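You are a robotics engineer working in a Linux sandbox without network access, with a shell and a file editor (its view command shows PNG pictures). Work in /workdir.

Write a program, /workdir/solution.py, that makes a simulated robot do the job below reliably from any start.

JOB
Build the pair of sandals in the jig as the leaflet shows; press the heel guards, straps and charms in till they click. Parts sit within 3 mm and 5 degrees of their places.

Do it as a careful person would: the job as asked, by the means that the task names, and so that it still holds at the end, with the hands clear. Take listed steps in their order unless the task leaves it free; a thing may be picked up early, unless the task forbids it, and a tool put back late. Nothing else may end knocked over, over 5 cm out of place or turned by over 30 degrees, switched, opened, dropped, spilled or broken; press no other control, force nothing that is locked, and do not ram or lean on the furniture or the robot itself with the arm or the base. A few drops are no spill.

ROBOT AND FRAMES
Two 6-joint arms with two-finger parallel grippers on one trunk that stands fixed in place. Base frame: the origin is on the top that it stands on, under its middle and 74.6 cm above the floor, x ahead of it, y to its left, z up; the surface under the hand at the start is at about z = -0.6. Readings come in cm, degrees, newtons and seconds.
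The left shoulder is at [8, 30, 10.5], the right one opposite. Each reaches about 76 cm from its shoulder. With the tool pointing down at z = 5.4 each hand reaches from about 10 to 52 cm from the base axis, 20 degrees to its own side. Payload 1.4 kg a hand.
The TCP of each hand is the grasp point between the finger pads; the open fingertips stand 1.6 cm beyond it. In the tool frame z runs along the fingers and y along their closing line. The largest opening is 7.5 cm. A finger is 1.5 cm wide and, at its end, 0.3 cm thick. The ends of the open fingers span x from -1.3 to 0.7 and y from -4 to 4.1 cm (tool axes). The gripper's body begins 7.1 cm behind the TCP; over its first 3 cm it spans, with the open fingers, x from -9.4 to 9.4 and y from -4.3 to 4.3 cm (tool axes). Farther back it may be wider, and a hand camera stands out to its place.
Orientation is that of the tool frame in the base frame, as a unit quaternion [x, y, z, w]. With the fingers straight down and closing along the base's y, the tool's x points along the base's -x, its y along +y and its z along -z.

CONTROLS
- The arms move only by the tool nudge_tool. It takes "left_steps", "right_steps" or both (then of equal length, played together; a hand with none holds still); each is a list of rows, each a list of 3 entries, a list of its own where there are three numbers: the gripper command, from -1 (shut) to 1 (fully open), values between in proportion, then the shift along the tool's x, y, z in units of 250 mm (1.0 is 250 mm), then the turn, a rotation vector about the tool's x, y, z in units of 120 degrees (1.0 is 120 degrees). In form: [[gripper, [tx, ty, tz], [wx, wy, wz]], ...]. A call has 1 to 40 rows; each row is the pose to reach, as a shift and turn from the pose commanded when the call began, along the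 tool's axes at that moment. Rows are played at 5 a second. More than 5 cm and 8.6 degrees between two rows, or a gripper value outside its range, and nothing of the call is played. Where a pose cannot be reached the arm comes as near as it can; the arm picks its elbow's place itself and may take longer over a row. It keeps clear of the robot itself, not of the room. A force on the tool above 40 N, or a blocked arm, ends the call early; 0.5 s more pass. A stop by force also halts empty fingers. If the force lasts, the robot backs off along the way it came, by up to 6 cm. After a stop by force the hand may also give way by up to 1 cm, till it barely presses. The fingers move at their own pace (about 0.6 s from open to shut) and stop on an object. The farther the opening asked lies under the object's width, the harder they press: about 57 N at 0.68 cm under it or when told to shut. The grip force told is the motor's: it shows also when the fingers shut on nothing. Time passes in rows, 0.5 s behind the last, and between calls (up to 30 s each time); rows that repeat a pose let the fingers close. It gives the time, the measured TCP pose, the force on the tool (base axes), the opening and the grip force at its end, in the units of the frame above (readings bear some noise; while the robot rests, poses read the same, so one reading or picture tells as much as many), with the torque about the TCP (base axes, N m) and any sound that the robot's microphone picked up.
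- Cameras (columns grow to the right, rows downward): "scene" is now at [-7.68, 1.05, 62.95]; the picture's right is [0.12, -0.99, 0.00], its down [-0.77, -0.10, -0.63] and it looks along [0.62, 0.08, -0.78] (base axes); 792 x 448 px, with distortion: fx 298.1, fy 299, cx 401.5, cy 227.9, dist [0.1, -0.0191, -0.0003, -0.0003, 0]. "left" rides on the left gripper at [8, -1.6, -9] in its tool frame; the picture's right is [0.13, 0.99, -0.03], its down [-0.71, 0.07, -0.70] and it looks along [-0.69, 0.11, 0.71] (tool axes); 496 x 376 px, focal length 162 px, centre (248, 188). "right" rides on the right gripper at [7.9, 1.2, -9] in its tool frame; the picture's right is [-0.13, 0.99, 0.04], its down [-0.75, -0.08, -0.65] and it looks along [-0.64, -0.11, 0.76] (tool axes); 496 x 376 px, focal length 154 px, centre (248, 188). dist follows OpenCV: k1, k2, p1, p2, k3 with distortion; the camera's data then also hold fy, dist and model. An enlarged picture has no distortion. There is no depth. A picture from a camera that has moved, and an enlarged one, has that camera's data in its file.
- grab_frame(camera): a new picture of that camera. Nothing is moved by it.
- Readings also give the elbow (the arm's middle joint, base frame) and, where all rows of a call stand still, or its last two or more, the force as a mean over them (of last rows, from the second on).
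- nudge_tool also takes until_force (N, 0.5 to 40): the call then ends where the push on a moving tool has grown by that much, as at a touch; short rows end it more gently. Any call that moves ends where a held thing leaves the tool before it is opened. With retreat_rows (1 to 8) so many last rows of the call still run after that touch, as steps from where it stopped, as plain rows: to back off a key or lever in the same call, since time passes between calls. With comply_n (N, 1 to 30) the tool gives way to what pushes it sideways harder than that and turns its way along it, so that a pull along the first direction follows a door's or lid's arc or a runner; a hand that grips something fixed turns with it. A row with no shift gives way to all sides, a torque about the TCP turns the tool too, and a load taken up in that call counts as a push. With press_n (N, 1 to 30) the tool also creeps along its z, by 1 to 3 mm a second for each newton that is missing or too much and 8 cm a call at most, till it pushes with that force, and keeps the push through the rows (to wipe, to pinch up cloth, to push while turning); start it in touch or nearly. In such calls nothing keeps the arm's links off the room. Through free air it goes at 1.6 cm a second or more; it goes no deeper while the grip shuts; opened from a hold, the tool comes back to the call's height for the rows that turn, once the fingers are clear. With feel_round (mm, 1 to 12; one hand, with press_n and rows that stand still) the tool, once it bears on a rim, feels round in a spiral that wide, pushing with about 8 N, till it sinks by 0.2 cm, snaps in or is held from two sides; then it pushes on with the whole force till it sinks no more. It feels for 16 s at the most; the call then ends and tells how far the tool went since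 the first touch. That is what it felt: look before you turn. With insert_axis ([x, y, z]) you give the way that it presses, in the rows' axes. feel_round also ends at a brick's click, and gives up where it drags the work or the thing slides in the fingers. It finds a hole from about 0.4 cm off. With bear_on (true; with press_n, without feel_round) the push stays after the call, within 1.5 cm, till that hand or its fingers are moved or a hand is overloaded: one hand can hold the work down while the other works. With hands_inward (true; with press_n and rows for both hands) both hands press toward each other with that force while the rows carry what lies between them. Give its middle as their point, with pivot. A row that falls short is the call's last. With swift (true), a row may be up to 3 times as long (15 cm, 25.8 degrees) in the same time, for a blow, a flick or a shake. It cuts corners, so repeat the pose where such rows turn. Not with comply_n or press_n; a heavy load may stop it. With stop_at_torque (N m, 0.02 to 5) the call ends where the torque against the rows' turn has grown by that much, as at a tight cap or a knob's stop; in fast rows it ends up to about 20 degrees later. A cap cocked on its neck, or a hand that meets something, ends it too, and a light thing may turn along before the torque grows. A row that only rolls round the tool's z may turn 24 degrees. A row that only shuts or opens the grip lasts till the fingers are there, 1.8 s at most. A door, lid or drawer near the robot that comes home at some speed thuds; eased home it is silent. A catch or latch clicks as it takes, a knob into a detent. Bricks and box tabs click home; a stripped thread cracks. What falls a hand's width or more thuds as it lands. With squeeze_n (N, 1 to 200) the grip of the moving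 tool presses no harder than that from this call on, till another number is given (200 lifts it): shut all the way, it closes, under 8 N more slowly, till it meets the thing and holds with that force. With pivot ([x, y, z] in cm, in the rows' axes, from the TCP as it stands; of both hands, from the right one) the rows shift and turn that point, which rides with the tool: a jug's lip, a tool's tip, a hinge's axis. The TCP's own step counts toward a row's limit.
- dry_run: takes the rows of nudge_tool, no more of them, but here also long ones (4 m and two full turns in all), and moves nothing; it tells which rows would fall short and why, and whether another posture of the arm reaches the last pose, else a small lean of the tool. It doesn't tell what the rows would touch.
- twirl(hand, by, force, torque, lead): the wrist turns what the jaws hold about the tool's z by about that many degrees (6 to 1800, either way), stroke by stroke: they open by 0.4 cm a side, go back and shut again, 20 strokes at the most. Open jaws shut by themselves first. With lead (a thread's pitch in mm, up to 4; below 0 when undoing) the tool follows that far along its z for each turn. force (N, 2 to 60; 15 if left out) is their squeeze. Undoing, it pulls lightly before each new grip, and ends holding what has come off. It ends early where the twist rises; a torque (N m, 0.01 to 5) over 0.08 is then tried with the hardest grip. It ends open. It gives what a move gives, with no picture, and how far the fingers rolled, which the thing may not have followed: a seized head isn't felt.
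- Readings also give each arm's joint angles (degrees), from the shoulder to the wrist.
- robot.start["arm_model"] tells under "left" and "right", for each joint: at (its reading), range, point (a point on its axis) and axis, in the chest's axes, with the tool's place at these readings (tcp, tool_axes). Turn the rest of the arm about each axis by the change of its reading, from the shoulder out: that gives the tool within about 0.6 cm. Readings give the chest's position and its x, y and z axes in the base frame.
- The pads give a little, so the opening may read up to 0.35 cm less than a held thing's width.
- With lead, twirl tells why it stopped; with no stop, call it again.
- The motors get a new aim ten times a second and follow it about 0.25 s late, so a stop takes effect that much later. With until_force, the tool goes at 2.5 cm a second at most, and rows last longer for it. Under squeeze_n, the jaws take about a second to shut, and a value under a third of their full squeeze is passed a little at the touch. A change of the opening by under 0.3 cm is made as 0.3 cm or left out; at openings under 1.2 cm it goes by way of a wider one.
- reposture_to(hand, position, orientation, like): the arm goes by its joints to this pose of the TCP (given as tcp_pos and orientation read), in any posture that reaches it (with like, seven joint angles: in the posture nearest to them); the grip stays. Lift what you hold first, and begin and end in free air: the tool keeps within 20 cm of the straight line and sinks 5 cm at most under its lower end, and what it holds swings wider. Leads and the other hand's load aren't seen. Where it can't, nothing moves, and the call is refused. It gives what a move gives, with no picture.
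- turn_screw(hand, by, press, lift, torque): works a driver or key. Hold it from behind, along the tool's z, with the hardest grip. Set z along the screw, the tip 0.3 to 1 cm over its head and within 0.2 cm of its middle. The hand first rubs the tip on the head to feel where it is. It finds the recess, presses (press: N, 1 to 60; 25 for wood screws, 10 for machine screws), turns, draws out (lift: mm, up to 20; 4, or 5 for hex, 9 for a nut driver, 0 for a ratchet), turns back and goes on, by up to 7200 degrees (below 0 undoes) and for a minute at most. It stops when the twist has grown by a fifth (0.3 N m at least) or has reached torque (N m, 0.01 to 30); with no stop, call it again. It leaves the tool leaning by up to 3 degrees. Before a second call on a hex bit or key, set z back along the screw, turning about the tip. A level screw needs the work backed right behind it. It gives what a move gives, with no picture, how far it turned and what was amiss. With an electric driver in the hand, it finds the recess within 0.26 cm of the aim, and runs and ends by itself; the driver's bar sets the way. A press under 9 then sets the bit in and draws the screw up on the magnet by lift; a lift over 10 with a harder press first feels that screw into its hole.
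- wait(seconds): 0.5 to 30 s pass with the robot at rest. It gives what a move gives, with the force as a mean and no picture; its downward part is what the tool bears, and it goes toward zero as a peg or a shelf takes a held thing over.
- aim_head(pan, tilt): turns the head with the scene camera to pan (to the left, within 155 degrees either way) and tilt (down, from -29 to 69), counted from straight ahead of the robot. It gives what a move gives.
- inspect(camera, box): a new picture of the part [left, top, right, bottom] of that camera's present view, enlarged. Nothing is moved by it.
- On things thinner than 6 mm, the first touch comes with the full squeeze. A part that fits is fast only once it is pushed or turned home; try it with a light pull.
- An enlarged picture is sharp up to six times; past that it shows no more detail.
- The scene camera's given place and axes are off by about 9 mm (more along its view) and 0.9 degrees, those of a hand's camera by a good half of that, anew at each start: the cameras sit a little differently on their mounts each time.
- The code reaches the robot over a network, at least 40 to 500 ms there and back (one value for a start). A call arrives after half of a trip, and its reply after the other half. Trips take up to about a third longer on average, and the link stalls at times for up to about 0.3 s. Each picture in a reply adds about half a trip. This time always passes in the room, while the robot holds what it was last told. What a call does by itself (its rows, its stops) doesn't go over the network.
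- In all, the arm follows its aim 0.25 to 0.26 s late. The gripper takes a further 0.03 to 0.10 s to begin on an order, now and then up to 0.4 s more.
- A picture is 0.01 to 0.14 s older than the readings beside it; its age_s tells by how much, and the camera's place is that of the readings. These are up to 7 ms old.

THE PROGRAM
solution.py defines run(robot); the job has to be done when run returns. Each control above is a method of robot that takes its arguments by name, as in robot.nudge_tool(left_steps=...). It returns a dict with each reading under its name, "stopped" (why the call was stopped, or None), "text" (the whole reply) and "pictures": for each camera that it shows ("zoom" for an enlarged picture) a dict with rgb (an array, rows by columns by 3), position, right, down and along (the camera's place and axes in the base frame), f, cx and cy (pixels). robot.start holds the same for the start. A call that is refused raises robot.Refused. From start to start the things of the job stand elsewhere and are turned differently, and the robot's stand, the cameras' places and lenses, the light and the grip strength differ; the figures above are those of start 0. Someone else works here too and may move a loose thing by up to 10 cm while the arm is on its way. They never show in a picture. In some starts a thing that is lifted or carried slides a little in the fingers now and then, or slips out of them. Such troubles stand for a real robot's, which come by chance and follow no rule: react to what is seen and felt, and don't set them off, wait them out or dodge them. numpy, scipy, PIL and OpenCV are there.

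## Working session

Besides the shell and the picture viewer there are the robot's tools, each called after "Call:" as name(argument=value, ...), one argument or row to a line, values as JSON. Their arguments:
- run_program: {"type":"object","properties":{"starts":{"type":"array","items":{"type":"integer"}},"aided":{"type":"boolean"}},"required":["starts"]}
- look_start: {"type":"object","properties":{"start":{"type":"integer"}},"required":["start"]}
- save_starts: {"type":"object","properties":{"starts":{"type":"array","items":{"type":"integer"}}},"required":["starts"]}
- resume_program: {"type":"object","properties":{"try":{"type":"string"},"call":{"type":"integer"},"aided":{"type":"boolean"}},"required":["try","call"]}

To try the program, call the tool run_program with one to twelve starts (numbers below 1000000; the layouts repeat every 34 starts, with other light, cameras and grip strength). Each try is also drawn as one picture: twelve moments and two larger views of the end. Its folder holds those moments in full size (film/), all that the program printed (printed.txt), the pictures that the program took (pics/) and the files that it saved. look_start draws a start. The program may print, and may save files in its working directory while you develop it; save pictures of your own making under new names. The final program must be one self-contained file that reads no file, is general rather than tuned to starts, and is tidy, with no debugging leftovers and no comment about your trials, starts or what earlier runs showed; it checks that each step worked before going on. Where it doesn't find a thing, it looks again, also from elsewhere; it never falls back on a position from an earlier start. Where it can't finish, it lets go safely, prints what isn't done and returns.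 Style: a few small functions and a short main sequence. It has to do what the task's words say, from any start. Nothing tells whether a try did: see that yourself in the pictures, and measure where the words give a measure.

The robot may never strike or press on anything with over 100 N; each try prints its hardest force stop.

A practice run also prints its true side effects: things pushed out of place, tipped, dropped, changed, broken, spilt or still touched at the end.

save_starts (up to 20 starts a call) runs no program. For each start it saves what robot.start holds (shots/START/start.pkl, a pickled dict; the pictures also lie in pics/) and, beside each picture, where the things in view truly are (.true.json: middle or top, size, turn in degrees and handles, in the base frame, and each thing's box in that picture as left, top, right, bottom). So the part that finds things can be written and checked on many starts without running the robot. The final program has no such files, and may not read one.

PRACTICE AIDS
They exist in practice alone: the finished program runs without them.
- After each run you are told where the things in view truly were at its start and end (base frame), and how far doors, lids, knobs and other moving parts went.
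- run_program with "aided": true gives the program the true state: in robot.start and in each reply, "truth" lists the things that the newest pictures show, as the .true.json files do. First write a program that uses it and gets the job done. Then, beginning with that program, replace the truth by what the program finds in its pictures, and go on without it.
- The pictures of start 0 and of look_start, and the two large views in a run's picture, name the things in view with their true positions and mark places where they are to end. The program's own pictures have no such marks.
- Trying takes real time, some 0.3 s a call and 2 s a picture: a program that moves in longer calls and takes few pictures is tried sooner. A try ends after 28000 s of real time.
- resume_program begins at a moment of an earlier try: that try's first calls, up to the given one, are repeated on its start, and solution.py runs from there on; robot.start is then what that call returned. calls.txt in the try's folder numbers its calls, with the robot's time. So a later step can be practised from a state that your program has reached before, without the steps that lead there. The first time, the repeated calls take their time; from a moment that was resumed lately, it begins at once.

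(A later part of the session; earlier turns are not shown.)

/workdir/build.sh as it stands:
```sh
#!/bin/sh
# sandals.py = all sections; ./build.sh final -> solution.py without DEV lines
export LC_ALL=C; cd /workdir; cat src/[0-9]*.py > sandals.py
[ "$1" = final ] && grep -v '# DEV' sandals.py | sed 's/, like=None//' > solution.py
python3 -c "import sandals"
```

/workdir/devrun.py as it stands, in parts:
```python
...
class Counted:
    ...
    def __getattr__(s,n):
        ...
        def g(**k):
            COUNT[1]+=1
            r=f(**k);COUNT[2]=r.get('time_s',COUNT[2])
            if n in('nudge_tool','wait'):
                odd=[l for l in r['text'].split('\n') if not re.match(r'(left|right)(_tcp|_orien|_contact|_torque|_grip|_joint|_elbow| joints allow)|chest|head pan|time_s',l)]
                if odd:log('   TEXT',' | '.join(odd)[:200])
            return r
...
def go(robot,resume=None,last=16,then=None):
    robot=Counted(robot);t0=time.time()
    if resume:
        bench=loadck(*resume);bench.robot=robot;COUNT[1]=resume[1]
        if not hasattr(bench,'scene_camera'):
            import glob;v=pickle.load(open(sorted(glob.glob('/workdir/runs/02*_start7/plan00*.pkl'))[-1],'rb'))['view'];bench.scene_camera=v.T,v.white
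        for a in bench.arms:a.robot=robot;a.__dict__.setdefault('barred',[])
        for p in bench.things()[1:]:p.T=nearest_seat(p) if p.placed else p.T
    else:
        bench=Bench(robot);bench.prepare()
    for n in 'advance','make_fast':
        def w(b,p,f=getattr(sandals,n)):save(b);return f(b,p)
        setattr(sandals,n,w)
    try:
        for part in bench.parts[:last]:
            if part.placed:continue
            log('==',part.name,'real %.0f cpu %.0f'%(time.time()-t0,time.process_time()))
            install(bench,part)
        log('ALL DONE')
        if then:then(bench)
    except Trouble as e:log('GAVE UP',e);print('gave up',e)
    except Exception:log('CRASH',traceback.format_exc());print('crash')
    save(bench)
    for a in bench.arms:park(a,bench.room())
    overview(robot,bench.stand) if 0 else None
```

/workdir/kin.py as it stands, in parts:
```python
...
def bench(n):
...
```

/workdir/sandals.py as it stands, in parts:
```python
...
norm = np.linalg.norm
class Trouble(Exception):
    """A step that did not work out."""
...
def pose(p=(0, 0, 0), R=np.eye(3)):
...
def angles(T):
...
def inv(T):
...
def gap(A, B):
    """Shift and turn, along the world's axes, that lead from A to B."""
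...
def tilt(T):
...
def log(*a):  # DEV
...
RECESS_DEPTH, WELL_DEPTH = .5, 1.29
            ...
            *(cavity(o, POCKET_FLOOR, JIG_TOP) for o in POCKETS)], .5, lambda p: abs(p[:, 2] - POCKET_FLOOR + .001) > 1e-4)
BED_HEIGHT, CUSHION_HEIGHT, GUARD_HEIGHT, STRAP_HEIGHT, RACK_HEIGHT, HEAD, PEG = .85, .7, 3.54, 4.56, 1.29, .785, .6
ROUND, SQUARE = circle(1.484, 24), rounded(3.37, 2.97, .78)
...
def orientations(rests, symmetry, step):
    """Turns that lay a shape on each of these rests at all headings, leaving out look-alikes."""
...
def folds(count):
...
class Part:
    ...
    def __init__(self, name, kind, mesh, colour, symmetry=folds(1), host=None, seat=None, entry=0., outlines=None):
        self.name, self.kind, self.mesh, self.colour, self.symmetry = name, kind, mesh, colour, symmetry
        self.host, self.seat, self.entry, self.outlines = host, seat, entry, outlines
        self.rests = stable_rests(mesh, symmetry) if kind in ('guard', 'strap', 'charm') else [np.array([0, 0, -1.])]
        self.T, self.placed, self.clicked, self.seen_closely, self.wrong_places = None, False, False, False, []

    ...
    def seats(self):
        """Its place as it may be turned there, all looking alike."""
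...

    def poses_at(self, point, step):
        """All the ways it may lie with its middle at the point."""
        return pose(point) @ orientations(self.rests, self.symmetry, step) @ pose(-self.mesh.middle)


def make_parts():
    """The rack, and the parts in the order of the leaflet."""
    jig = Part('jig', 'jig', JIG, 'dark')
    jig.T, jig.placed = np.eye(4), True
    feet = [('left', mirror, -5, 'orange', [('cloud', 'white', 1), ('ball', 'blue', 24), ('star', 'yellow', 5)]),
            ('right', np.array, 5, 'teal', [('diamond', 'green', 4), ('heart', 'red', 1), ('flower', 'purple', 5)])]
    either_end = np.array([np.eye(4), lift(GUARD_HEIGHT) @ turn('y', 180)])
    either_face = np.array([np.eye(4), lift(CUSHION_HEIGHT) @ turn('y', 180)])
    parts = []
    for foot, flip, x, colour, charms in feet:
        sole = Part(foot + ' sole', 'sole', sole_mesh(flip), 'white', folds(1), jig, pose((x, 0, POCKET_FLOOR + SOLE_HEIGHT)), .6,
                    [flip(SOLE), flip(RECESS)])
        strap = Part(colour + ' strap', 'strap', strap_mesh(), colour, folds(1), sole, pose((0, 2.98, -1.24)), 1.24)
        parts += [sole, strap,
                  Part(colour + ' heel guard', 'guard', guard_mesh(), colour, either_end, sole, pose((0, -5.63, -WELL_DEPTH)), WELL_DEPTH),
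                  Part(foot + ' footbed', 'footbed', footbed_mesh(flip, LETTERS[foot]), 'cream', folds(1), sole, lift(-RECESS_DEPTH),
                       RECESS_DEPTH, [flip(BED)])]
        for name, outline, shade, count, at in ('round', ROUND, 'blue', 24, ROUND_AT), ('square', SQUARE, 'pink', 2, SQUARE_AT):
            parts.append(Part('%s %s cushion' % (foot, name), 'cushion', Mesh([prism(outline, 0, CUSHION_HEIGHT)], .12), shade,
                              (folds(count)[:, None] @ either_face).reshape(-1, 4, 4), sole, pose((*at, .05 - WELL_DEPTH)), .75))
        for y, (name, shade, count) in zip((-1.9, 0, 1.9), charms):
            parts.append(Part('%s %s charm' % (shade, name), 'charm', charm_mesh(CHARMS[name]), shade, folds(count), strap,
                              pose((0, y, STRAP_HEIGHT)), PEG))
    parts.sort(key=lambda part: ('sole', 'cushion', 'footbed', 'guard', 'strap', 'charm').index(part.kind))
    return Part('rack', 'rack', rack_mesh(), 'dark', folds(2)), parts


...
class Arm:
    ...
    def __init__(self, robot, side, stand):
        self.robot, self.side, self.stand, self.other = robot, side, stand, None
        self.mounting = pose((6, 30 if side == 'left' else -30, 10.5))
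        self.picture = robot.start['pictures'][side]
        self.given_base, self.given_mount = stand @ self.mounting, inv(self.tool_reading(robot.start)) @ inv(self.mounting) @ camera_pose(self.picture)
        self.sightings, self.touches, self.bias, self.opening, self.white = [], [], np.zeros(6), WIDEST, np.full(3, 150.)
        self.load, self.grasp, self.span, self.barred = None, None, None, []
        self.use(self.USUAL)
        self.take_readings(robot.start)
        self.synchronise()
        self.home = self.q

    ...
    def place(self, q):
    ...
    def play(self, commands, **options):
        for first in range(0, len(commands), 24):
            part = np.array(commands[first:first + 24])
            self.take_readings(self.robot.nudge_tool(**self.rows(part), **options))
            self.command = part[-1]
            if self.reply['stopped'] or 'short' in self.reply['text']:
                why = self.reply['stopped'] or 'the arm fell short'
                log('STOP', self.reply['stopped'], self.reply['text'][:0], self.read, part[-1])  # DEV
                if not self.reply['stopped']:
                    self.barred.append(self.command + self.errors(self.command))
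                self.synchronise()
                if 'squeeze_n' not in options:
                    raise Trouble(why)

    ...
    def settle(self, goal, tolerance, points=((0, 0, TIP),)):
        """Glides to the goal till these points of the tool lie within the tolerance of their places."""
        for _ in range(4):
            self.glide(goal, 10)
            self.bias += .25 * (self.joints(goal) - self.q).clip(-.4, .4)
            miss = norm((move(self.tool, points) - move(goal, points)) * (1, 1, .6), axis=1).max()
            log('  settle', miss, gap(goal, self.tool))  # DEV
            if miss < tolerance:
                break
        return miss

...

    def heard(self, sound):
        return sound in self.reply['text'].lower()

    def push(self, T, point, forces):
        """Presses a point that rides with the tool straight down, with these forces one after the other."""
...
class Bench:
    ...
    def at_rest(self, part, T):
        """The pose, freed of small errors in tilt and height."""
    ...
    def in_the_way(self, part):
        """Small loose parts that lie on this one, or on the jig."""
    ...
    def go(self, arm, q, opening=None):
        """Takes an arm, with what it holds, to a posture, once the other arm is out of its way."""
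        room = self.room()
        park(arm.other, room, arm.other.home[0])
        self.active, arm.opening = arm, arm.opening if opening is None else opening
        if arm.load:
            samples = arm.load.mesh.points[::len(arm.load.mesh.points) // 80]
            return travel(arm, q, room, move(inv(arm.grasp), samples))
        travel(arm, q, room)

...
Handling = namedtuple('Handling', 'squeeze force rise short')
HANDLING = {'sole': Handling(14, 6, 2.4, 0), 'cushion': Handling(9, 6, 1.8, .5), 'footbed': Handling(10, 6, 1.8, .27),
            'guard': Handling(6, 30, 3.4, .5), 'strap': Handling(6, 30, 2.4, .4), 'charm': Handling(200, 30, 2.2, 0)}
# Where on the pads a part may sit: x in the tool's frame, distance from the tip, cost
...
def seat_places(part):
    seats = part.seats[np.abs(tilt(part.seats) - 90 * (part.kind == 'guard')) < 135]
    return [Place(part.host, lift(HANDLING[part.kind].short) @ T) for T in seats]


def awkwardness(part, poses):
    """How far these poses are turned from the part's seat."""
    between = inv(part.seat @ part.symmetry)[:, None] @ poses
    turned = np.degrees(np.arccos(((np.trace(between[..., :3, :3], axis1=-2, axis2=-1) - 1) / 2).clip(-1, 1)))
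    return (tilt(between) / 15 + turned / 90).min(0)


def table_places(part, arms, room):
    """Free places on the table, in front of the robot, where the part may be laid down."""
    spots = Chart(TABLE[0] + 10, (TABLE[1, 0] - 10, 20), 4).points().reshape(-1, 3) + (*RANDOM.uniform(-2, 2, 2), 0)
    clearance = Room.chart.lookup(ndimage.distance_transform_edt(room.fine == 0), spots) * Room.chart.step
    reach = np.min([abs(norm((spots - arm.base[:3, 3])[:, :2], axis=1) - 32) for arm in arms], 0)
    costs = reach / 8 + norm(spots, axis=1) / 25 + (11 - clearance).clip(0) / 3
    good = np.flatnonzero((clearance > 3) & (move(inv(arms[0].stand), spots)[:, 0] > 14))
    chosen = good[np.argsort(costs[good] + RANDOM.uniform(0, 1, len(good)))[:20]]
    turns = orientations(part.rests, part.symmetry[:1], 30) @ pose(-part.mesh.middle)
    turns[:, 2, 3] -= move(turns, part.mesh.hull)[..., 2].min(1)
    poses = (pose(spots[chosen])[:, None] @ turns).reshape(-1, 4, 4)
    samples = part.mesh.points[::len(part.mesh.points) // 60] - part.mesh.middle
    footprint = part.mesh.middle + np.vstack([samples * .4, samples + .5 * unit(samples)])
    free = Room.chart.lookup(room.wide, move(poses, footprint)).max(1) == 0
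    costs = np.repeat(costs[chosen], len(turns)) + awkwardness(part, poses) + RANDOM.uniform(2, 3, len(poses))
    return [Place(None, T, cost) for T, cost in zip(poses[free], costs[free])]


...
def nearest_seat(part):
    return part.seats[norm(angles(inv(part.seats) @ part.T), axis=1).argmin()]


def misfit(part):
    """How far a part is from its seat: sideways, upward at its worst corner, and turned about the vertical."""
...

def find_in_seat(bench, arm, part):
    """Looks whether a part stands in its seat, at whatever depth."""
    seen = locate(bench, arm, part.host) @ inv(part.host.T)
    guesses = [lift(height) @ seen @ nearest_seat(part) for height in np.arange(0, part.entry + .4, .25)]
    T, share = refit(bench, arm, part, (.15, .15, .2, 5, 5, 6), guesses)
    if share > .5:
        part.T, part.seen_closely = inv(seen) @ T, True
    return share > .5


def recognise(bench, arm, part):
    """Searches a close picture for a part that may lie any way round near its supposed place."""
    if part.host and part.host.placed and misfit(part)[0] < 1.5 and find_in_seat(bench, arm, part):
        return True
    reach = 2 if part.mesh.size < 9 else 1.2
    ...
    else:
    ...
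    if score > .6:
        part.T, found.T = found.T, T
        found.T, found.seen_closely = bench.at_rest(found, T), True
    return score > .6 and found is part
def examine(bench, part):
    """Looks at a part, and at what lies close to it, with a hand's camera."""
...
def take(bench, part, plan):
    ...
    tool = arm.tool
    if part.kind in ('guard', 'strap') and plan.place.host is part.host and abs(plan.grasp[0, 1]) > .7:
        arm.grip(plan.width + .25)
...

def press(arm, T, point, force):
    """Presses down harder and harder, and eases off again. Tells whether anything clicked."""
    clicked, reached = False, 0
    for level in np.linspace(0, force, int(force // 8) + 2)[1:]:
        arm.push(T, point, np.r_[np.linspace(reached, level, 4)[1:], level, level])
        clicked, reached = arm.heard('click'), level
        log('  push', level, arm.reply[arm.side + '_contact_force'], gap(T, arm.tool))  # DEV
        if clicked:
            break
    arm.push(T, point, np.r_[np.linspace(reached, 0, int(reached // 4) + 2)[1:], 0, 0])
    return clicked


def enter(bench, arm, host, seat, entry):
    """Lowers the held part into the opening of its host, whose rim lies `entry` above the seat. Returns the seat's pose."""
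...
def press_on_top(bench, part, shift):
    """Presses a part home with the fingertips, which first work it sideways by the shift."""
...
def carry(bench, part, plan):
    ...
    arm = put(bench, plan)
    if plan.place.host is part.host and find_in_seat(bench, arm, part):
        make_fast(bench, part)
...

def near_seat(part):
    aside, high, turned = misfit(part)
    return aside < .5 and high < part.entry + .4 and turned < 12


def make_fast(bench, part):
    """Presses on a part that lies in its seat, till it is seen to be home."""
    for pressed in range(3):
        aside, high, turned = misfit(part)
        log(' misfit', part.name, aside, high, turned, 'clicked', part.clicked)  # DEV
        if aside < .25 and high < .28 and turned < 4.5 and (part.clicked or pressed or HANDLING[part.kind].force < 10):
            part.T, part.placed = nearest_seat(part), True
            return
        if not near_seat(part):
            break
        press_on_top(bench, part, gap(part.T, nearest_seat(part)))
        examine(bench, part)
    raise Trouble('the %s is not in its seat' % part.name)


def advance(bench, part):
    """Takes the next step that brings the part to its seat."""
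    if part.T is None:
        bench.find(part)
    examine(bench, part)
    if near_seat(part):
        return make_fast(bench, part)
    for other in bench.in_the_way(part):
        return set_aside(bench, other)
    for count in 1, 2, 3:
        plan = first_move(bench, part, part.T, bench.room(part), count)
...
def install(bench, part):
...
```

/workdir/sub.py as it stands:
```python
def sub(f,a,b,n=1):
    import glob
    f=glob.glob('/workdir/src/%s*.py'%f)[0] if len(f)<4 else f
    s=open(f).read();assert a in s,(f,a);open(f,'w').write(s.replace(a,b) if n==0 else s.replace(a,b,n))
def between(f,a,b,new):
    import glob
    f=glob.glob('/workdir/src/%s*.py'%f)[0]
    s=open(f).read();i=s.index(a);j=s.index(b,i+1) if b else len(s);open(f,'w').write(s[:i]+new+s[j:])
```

View /workdir/v/a.png

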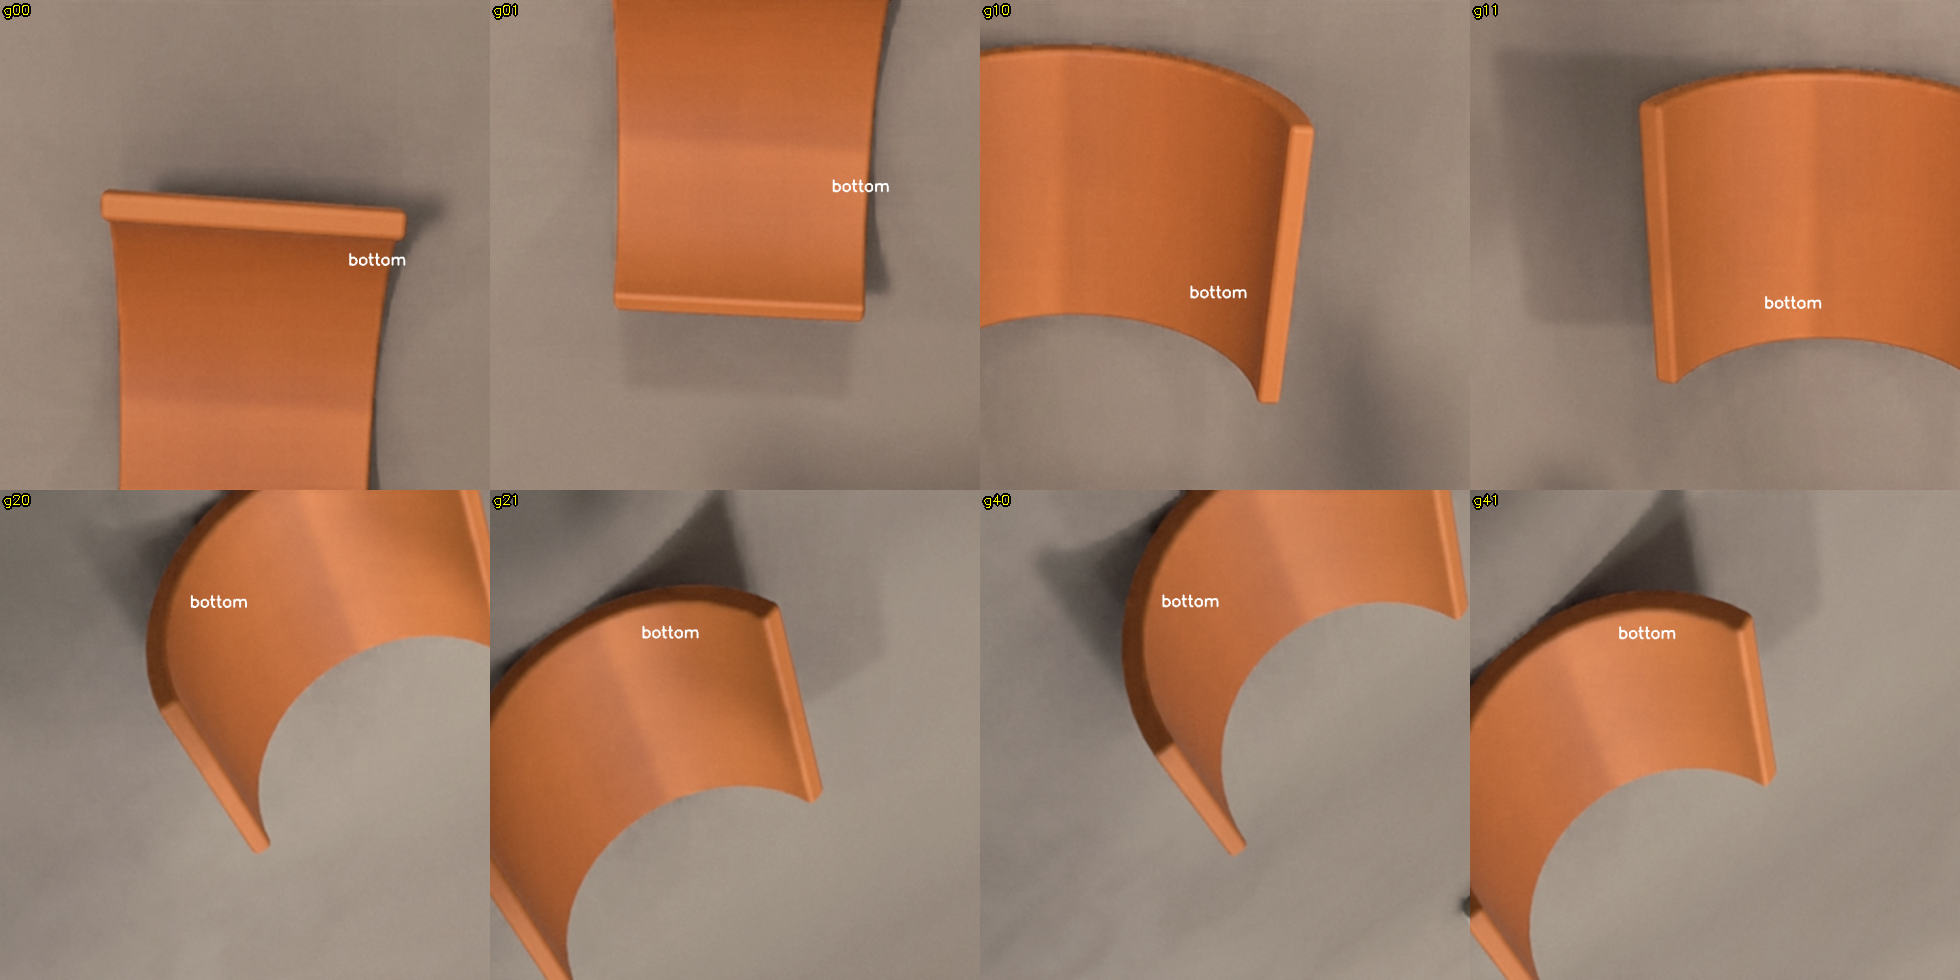

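```bash
cd /workdir && export OPENBLAS_NUM_THREADS=1
cat > e.py <<'E'
from sub import *
sub('4_',"""    def heard(self, sound):
        return sound in self.reply['text'].lower()

""","")
sub('4_',"""            self.command = part[-1]
""","""            self.command = part[-1]
            self.clicked |= any(sound in self.reply['text'] for sound in ('snap', 'click'))
""")
sub('4_',"self.span, self.barred = None, None, None, []","self.span, self.clicked, self.barred = None, None, None, False, []")
sub('devrun.py',"a.__dict__.setdefault('barred',[])","a.__dict__.setdefault('barred',[]);a.clicked=False")
sub('devrun.py',"_elbow| joints","_elbow|_mean| joints")
sub('2_',"self.T, self.placed, self.clicked, self.seen_closely, self.wrong_places = None, False, False, False, []","""self.T, self.wrong_places, self.tries = None, [], 0
        self.placed = self.clicked = self.seen_closely = self.turned_over = False""")
sub('2_',".85, .7, 3.54,",".85, .7, 3.56,");sub('2_',"pose((0, -5.63, -WELL_DEPTH)), WELL_DEPTH)","pose((0, -5.63, -1.26)), 1.26)")
sub('2_',"""    def poses_at(""",'''    def look_alike(self, T, like):
        """Of the poses that look the same as T, the one that is turned least from `like`."""
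        return T @ self.symmetry[norm(angles(inv(like) @ T @ self.symmetry), axis=1).argmin()]

    def poses_at(''')
sub('9_',"part.seats[norm(angles(inv(part.seats) @ part.T), axis=1).argmin()]","part.look_alike(part.seats[0], part.T)")
sub('9_',"        part.T, found.T = found.T, T\n        found.T, found.seen_closely = bench.at_rest(found, T), True","        part.T, found.T = found.T, found.look_alike(T, part.T)\n        found.T, found.seen_closely = bench.at_rest(found, found.T), True")
sub('8_',"np.abs(tilt(part.seats) - 90 * (part.kind == 'guard')) < 135]","(tilt(part.seats) < 90) | (part.kind == 'guard' and not part.turned_over)]")
sub('8_',"""    between = inv(part.seat @ part.symmetry)[:, None] @ poses
""","""    between = inv(part.seat @ part.symmetry[:1 if part.turned_over else None])[:, None] @ poses
""")
sub('8_',"""    turns = orientations(part.rests, part.symmetry[:1], 30)""","""    rests = [alike for rest in part.rests for alike in sorted(part.symmetry[:, :3, :3] @ rest, key=part.T[2, :3].dot)[:2]]
    turns = orientations(np.unique(np.round(rests, 6), axis=0), folds(1), 30)""")
sub('8_',"Handling(6, 30, 3.4, .5), 'strap': Handling(6, 30, 2.4, .4), 'charm': Handling(200, 30,","Handling(6, 34, 3.4, .5), 'strap': Handling(6, 34, 2.4, .4), 'charm': Handling(200, 34,")
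between('9_',"def press(","def enter",'''def press(arm, T, point, force):
    """Presses down harder and harder, and eases off again. Tells whether anything clicked."""
    reached = 0
    for level in np.linspace(0, force, int(force // 7) + 2)[1:]:
        if not arm.clicked:
            arm.push(T, point, np.r_[np.linspace(reached, level, 4)[1:], level, level])
            reached = level
            log('  push', level, arm.reply[arm.side + '_contact_force'], gap(T, arm.tool))  # DEV
    arm.push(T, point, np.r_[np.linspace(reached, 0, int(reached // 4) + 2)[1:], 0, 0])
    return arm.clicked


''')
sub('9_',"and plan.place.host is part.host and abs(","and (plan.place.host is part.host or in_its_host(part)) and abs(")
sub('9_',"    if part.host and part.host.placed and misfit(part)[0] < 1.5 and","    if in_its_host(part) and")
sub('9_',"def find_in_seat","""def in_its_host(part):
    return part.host is not None and part.host.placed and misfit(part)[0] < 1.5


def find_in_seat""")
sub('7_',"        self.active, arm.opening = arm, arm","        self.active, arm.clicked, arm.opening = arm, False, arm")
between('9_',"def near_seat","def advance",'''def near_seat(part):
    """Whether a part lies so well in its seat that pressing will bring it home."""
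    aside, high, turned = misfit(part)
    limit = part.entry + (-.1 if part.kind in ('guard', 'strap') else .4)
    return aside < .5 and high < limit and turned < 12 and not (part.turned_over and tilt(part.T) > 90)


def turn_over(part):
    """A heel guard's ends look alike, but only one of them clicks: notes that it stands on the wrong one."""
    part.T, part.turned_over, part.tries = part.look_alike(part.T, part.T @ part.symmetry[int(tilt(part.T) < 90)]), True, 0


def make_fast(bench, part):
    """Presses on a part that lies in its seat, till it is home."""
    for pressed in range(3):
        aside, high, turned = misfit(part)
        log(' misfit', part.name, aside, high, turned, 'clicked', part.clicked)  # DEV
        if part.clicked or (HANDLING[part.kind].force < 10 and aside < .25 and high < .28 and turned < 4.5):
            part.T, part.placed = nearest_seat(part), True
            return
        if not near_seat(part):
            break
        if pressed and part.kind == 'guard' and high < .5:
            return turn_over(part)
        press_on_top(bench, part, gap(part.T, nearest_seat(part)))
        examine(bench, part)
    raise Trouble('the %s is not in its seat' % part.name)


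''')
sub('9_',"""    if plan.place.host is part.host and find_in_seat""","""    part.tries += plan.place.host is part.host
    if plan.place.host is part.host and find_in_seat""")
sub('9_',"""    for other in bench.in_the_way(part):""","""    if part.kind == 'guard' and part.tries > 1:
        turn_over(part)
    for other in bench.in_the_way(part):""")
sub('9_',"    for _ in range(4):\n        try:\n            advance","    for _ in range(10):\n        try:\n            advance")
E
python3 e.py; ./build.sh; ls runs/041_start7/ck*; cat > solution.py <<'E'
import sys,pickle
sys.path.insert(0,'/workdir')
import devrun,sandals
from sandals import *
def exp(b):
    for p in b.parts[10:12]:install(b,p)
def run(robot):devrun.go(robot,('041_start7',614),9,exp)
E
```

```text
runs/041_start7/ck0514.pkl
runs/041_start7/ck0532.pkl
runs/041_start7/ck0556.pkl
runs/041_start7/ck0599.pkl
runs/041_start7/ck0602.pkl
runs/041_start7/ck0614.pkl
```

Call:
resume_program(
  try="041_start7",
  call=614,
)

```text
start 7: the program ran to its end; ended at 1568 s after 143 calls; force stops 0; side effects: none; picture: runs/042_start7/film.png
truly, at the start (base frame, cm): left-foot sandal sole middle [29.0, 44.7, 0.3], turned 100.0 degrees; round heel cushion middle [23.6, -0.7, -0.4], turned 90.0 degrees; square toe cushion middle [17.6, 22.0, -0.4], turned -73.0 degrees; left-foot footbed middle [20.5, 35.2, -0.3], turned -113.0 degrees; right-foot sandal sole middle [38.3, -39.3, 0.3], turned 128.0 degrees; round heel cushion middle [21.3, -27.7, -0.4], turned 146.0 degrees; square toe cushion middle [25.6, -15.0, -0.4], turned -42.0 degrees; right-foot footbed middle [38.4, -20.1, -0.3], turned -78.0 degrees; orange heel guard middle [14.5, -5.2, 0.3], turned -178.0 degrees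; orange sandal strap middle [32.0, 24.3, 1.6], turned 178.0 degrees; yellow star charm middle [18.6, 17.5, 0.0], turned -152.0 degrees; blue ball charm middle [24.0, 20.9, 0.0], turned 92.0 degrees; white cloud charm middle [42.0, -18.4, 0.7], turned -133.0 degrees; teal heel guard middle [19.0, 10.6, 0.3], turned -50.0 degrees; teal sandal strap middle [52.1, -23.1, 1.6], turned -21.0 degrees; purple flower charm middle [46.2, -11.2, 0.0], turned -169.0 degrees
truly, at the end (base frame, cm): left-foot sandal sole middle [35.5, 10.4, 0.7], turned -86.0 degrees; left-foot footbed middle [35.6, 10.3, 1.7], turned -85.0 degrees; right-foot sandal sole middle [36.2, 0.5, 0.7], turned -86.0 degrees; right-foot footbed middle [36.4, 0.5, 1.7], turned -86.0 degrees; orange heel guard middle [20.9, -8.7, 0.3], turned 110.0 degrees; orange sandal strap middle [38.5, 10.6, 2.8], turned -85.0 degrees; yellow star charm middle [18.6, 17.5, 0.0], turned -152.0 degrees; blue ball charm middle [24.0, 20.9, 0.0], turned 92.0 degrees; white cloud charm middle [35.9, -35.6, -0.2], turned 5.0 degrees; teal heel guard middle [8.8, 12.4, 0.3], turned -10.0 degrees; teal sandal strap middle [39.2, 0.7, 2.8], turned -85.0 degrees; purple flower charm middle [46.2, -11.2, 0.0], turned -169.0 degrees; red heart charm middle [42.7, 23.7, 0.0], turned 30.0 degrees; green diamond charm middle [34.5, 37.4, 0.0], turned 119.0 degrees; leaflet middle [56.8, 42.1, 12.5], turned -91.0 degrees
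teal strap: the teal strap does not sit in the hand as it should
teal strap: the teal strap has moved
teal strap: the teal strap does not sit in the hand as it should
teal strap: the teal strap has moved
```

```bash
cd /workdir && W=160 ./L 042_start7 | head -70
```

```text
614 ALL DONE
616 rec orange strap .96 [-.17 .07 .01 .06 .22 .03] tilt .23 low -.0
616 direct orange strap left 2.43 sole [-5. 2.98] tilt .0 .0 tool 12.0 12.0 lean 0 w 5.6 6.7
619 refit orange strap .82 [.06 -.09 .08 -.29 .33 -.22]
625 gripped orange strap width 3.26 of 5.6 force 5.3 [-.01 -.01 .01 -.05 .02 .01]
627 refit orange strap .74 [-.02 .05 -.01 -.02 .1 .45]
627 put orange strap left sole 1.3 lean .0 grasp off [-.43 -.01 -.48 .65 -1.09 .25]
630 refit orange strap .71 [.02 .04 .01 .27 -.26 -.07]
631 refit left sole .64 [.17 .03 -.02 .12 1.17 .47]
636 depth -.07 [.11 .4 .06 .87 -.76 -.24]
637 depth -.08 [.07 .29 .07 1.29 -.41 .27]
638 depth -.08 [.1 .28 .07 1.13 -.56 .04]
640 refit orange strap .62 [-.03 .04 .02 .45 .41 -.38]
641 refit left sole .61 [.2 .09 -.03 .07 1.43 .08]
646 depth -.08 [.08 .21 .07 .5 -.77 -.16]
647 depth -.13 [.13 .14 .13 1.16 -.13 .31]
648 depth -.07 [.01 .16 .06 .88 -.51 .18]
650 refit orange strap .72 [.03 .02 .01 .26 -.3 .09]
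651 refit left sole .59 [.21 .08 -. .11 1.51 .16]
655 depth .48 [.06 .02 -.48 -.05 .03 .17]
659 refit left sole .59 [.16 .12 -.02 .09 1.48 .2]
660 refit orange strap .7 [.02 .04 .16 .57 -1.19 .62]
660 misfit orange strap .04 .24 .63 clicked False
664 push 6.8 [2.2, -1.1, 7.1] [-.03 -.07 -.05 -.79 .33 -.02]
665 push 13.6 [3.8, -1.5, 13.2] [-.04 -.07 -.14 -.81 .43 .01]
666 TEXT heard: snap
666 push 20.4 [.6, -.7, 18.9] [-.09 -.05 -.3 -.66 .25 -.05]
670 refit left sole .63 [.05 .13 -.15 .41 2.37 .22]
671 refit orange strap .63 [.01 -.05 .1 -.46 -1.47 1.17]
671 misfit orange strap .06 .2 1.16 clicked True
674 rec teal strap .89 [.1 .1 .17 .34 -.23 .41] tilt .41 low .14
674 direct teal strap right 6.04 sole [5. 2.98] tilt .0 .0 tool 18.0 18.0 lean 0 w 5.84 6.94
677 refit teal strap .72 [-.04 .13 .05 .14 -.51 -.11]
683 gripped teal strap width 5.7 of 5.84 force .5 [. -.02 -. -.03 .01 -.11]
685 refit teal strap .15 [.05 -.04 .05 1.06 1.74 1.43]
686 refit teal strap .14 [.35 -.14 .12 1.76 2.29 4.25]
686 TROUBLE teal strap the teal strap does not sit in the hand as it should
691 rec teal strap .92 [-.19 -.43 -.22 -.72 -.24 1.34] tilt .66 low .33
691 direct teal strap right 6.04 sole [5. 2.98] tilt .0 .0 tool 18.0 18.0 lean 0 w 5.84 6.94
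694 refit teal strap .21 [-.2 .29 -.05 -.4 .42 -4.77]
694 TROUBLE teal strap the teal strap has moved
696 rec teal strap .91 [.01 .13 .14 .13 -.47 -.03] tilt .48 low .11
696 direct teal strap right 6.24 sole [5. 2.98] tilt .0 .0 tool 18.0 18.0 lean 0 w 5.84 6.94
699 refit teal strap .75 [.05 .17 .1 .12 -.42 -.13]
706 gripped teal strap width 5.66 of 5.84 force .1 [. -. -.05 -.08 .01 -.02]
708 refit teal strap .19 [-.05 -.08 .03 -.62 1.72 -1.97]
709 refit teal strap .17 [-.05 -.15 .24 -3.65 2.66 -2.55]
709 TROUBLE teal strap the teal strap does not sit in the hand as it should
714 rec teal strap .91 [.1 -.37 .02 .36 .04 -1.4] tilt .7 low .31
714 direct teal strap right 6.35 sole [5. 2.98] tilt .0 .0 tool 24.0 24.0 lean 0 w 5.84 6.94
717 refit teal strap .17 [-.08 .13 -.01 -3.09 1.46 -4.96]
717 TROUBLE teal strap the teal strap has moved
719 rec teal strap .92 [.03 .08 .29 .43 -.33 -.05] tilt .54 low .26
719 direct teal strap right 6.35 sole [5. 2.98] tilt .0 .0 tool 24.0 24.0 lean 0 w 5.84 6.94
722 refit teal strap .49 [.08 .24 .07 -.58 -.37 .25]
726 gripped teal strap width 5.7 of 5.84 force .4 [-.09 -.01 -.02 -.06 -.01 .12]
728 refit teal strap .34 [.05 . -.25 -1.34 -2.73 -.67]
729 refit teal strap .66 [. .05 -.36 .86 -.12 -.46]
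729 put teal strap right sole .39 lean .0 grasp off [-.08 -. -.31 -.79 .34 -.03]
732 refit teal strap .61 [-. -.06 -.2 -.02 -.32 -.09]
733 refit right sole .82 [.01 .08 -.03 .12 -.02 -.57]
738 depth .09 [.01 .07 -.09 .29 .33 .11]
739 depth .38 [.08 -.09 -.38 .26 .47 .37]
743 refit right sole .87 [.01 .1 -.04 -.09 .01 -.27]
744 refit teal strap .76 [-.03 -.04 .1 .22 .01 -.32]
744 misfit teal strap .06 .11 .32 clicked False
749 push 6.8 [1.9, 3.8, 7.9] [.07 .08 .24 -.09 -.09 -.1]
750 push 13.6 [2.3, .8, 14.7] [-.01 -.04 .13 -.12 -.14 .1]
751 TEXT heard: snap
751 push 20.4 [1.0, 1.0, 20.1] [-.02 -.14 -.05 .21 -.24 .1]
```

```bash
cd /workdir && ls && wc -l src/*.py && cat S L build.sh
```

```text
L
S
__pycache__
build.sh
bundle.py
charmposes.pkl
dev.py
devrun.py
e.py
guardposes.pkl
jigfit.pkl
jigfit2.pkl
kin.py
lib.py
models.py
mont.py
o1
o2
old
old_collect.py
outlines.pkl
pics
runs
sandals.py
shots
snaps.py
solution.py
src
start0
sub.py
t1.py
t10.py
t11.py
t12.py
t13.py
t14.py
t15.py
t16.py
t17.py
t18.py
t19.py
t2.py
t20.py
t21.py
t22.py
t23.py
t24.py
t25.py
t26.py
t27.py
t28.py
t29.py
t3.py
t30.py
t31.py
t32.py
t33.py
t34.py
t35.py
t36.py
t37.py
t38.py
t39.py
t4.py
t5.py
t6.py
t7.py
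t8.py
t9.py
v
vis.py
  185 src/1_geometry.py
   15 src/1z_dev.py
  178 src/2_parts.py
  209 src/3_vision.py
  245 src/4_arm.py
  210 src/5_survey.py
  152 src/6_moves.py
  228 src/7_bench.py
  158 src/8_grasps.py
  309 src/9_skills.py
 1889 total
#!/bin/sh
# S last [folder call] : dev solution.py
R=None; [ -n "$2" ] && R="('$2',$3)"
printf "import sys\nsys.path.insert(0,'/workdir')\nimport devrun\ndef run(robot):devrun.go(robot,$R,$1)\n" > /workdir/solution.py
#!/bin/sh
# L run [regex to drop] : compact log
grep -v "options\| jig \|settle${2:+\|$2}" /workdir/runs/$1/log.txt | sed 's/  */ /g; s/\[ /[/g; s/ \]/]/g; s/\([ [-]\)0\./\1./g; s/ [0-9]*s / /; s/ charm//g; s/ cushion//g; s/ heel//g; s/recognise .* -> /rec /' | cut -c1-${W:-170}
#!/bin/sh
# sandals.py = all sections; ./build.sh final -> solution.py without DEV lines
export LC_ALL=C; cd /workdir; cat src/[0-9]*.py > sandals.py
[ "$1" = final ] && grep -v '# DEV' sandals.py | sed 's/, like=None//' > solution.py
python3 -c "import sandals"
```

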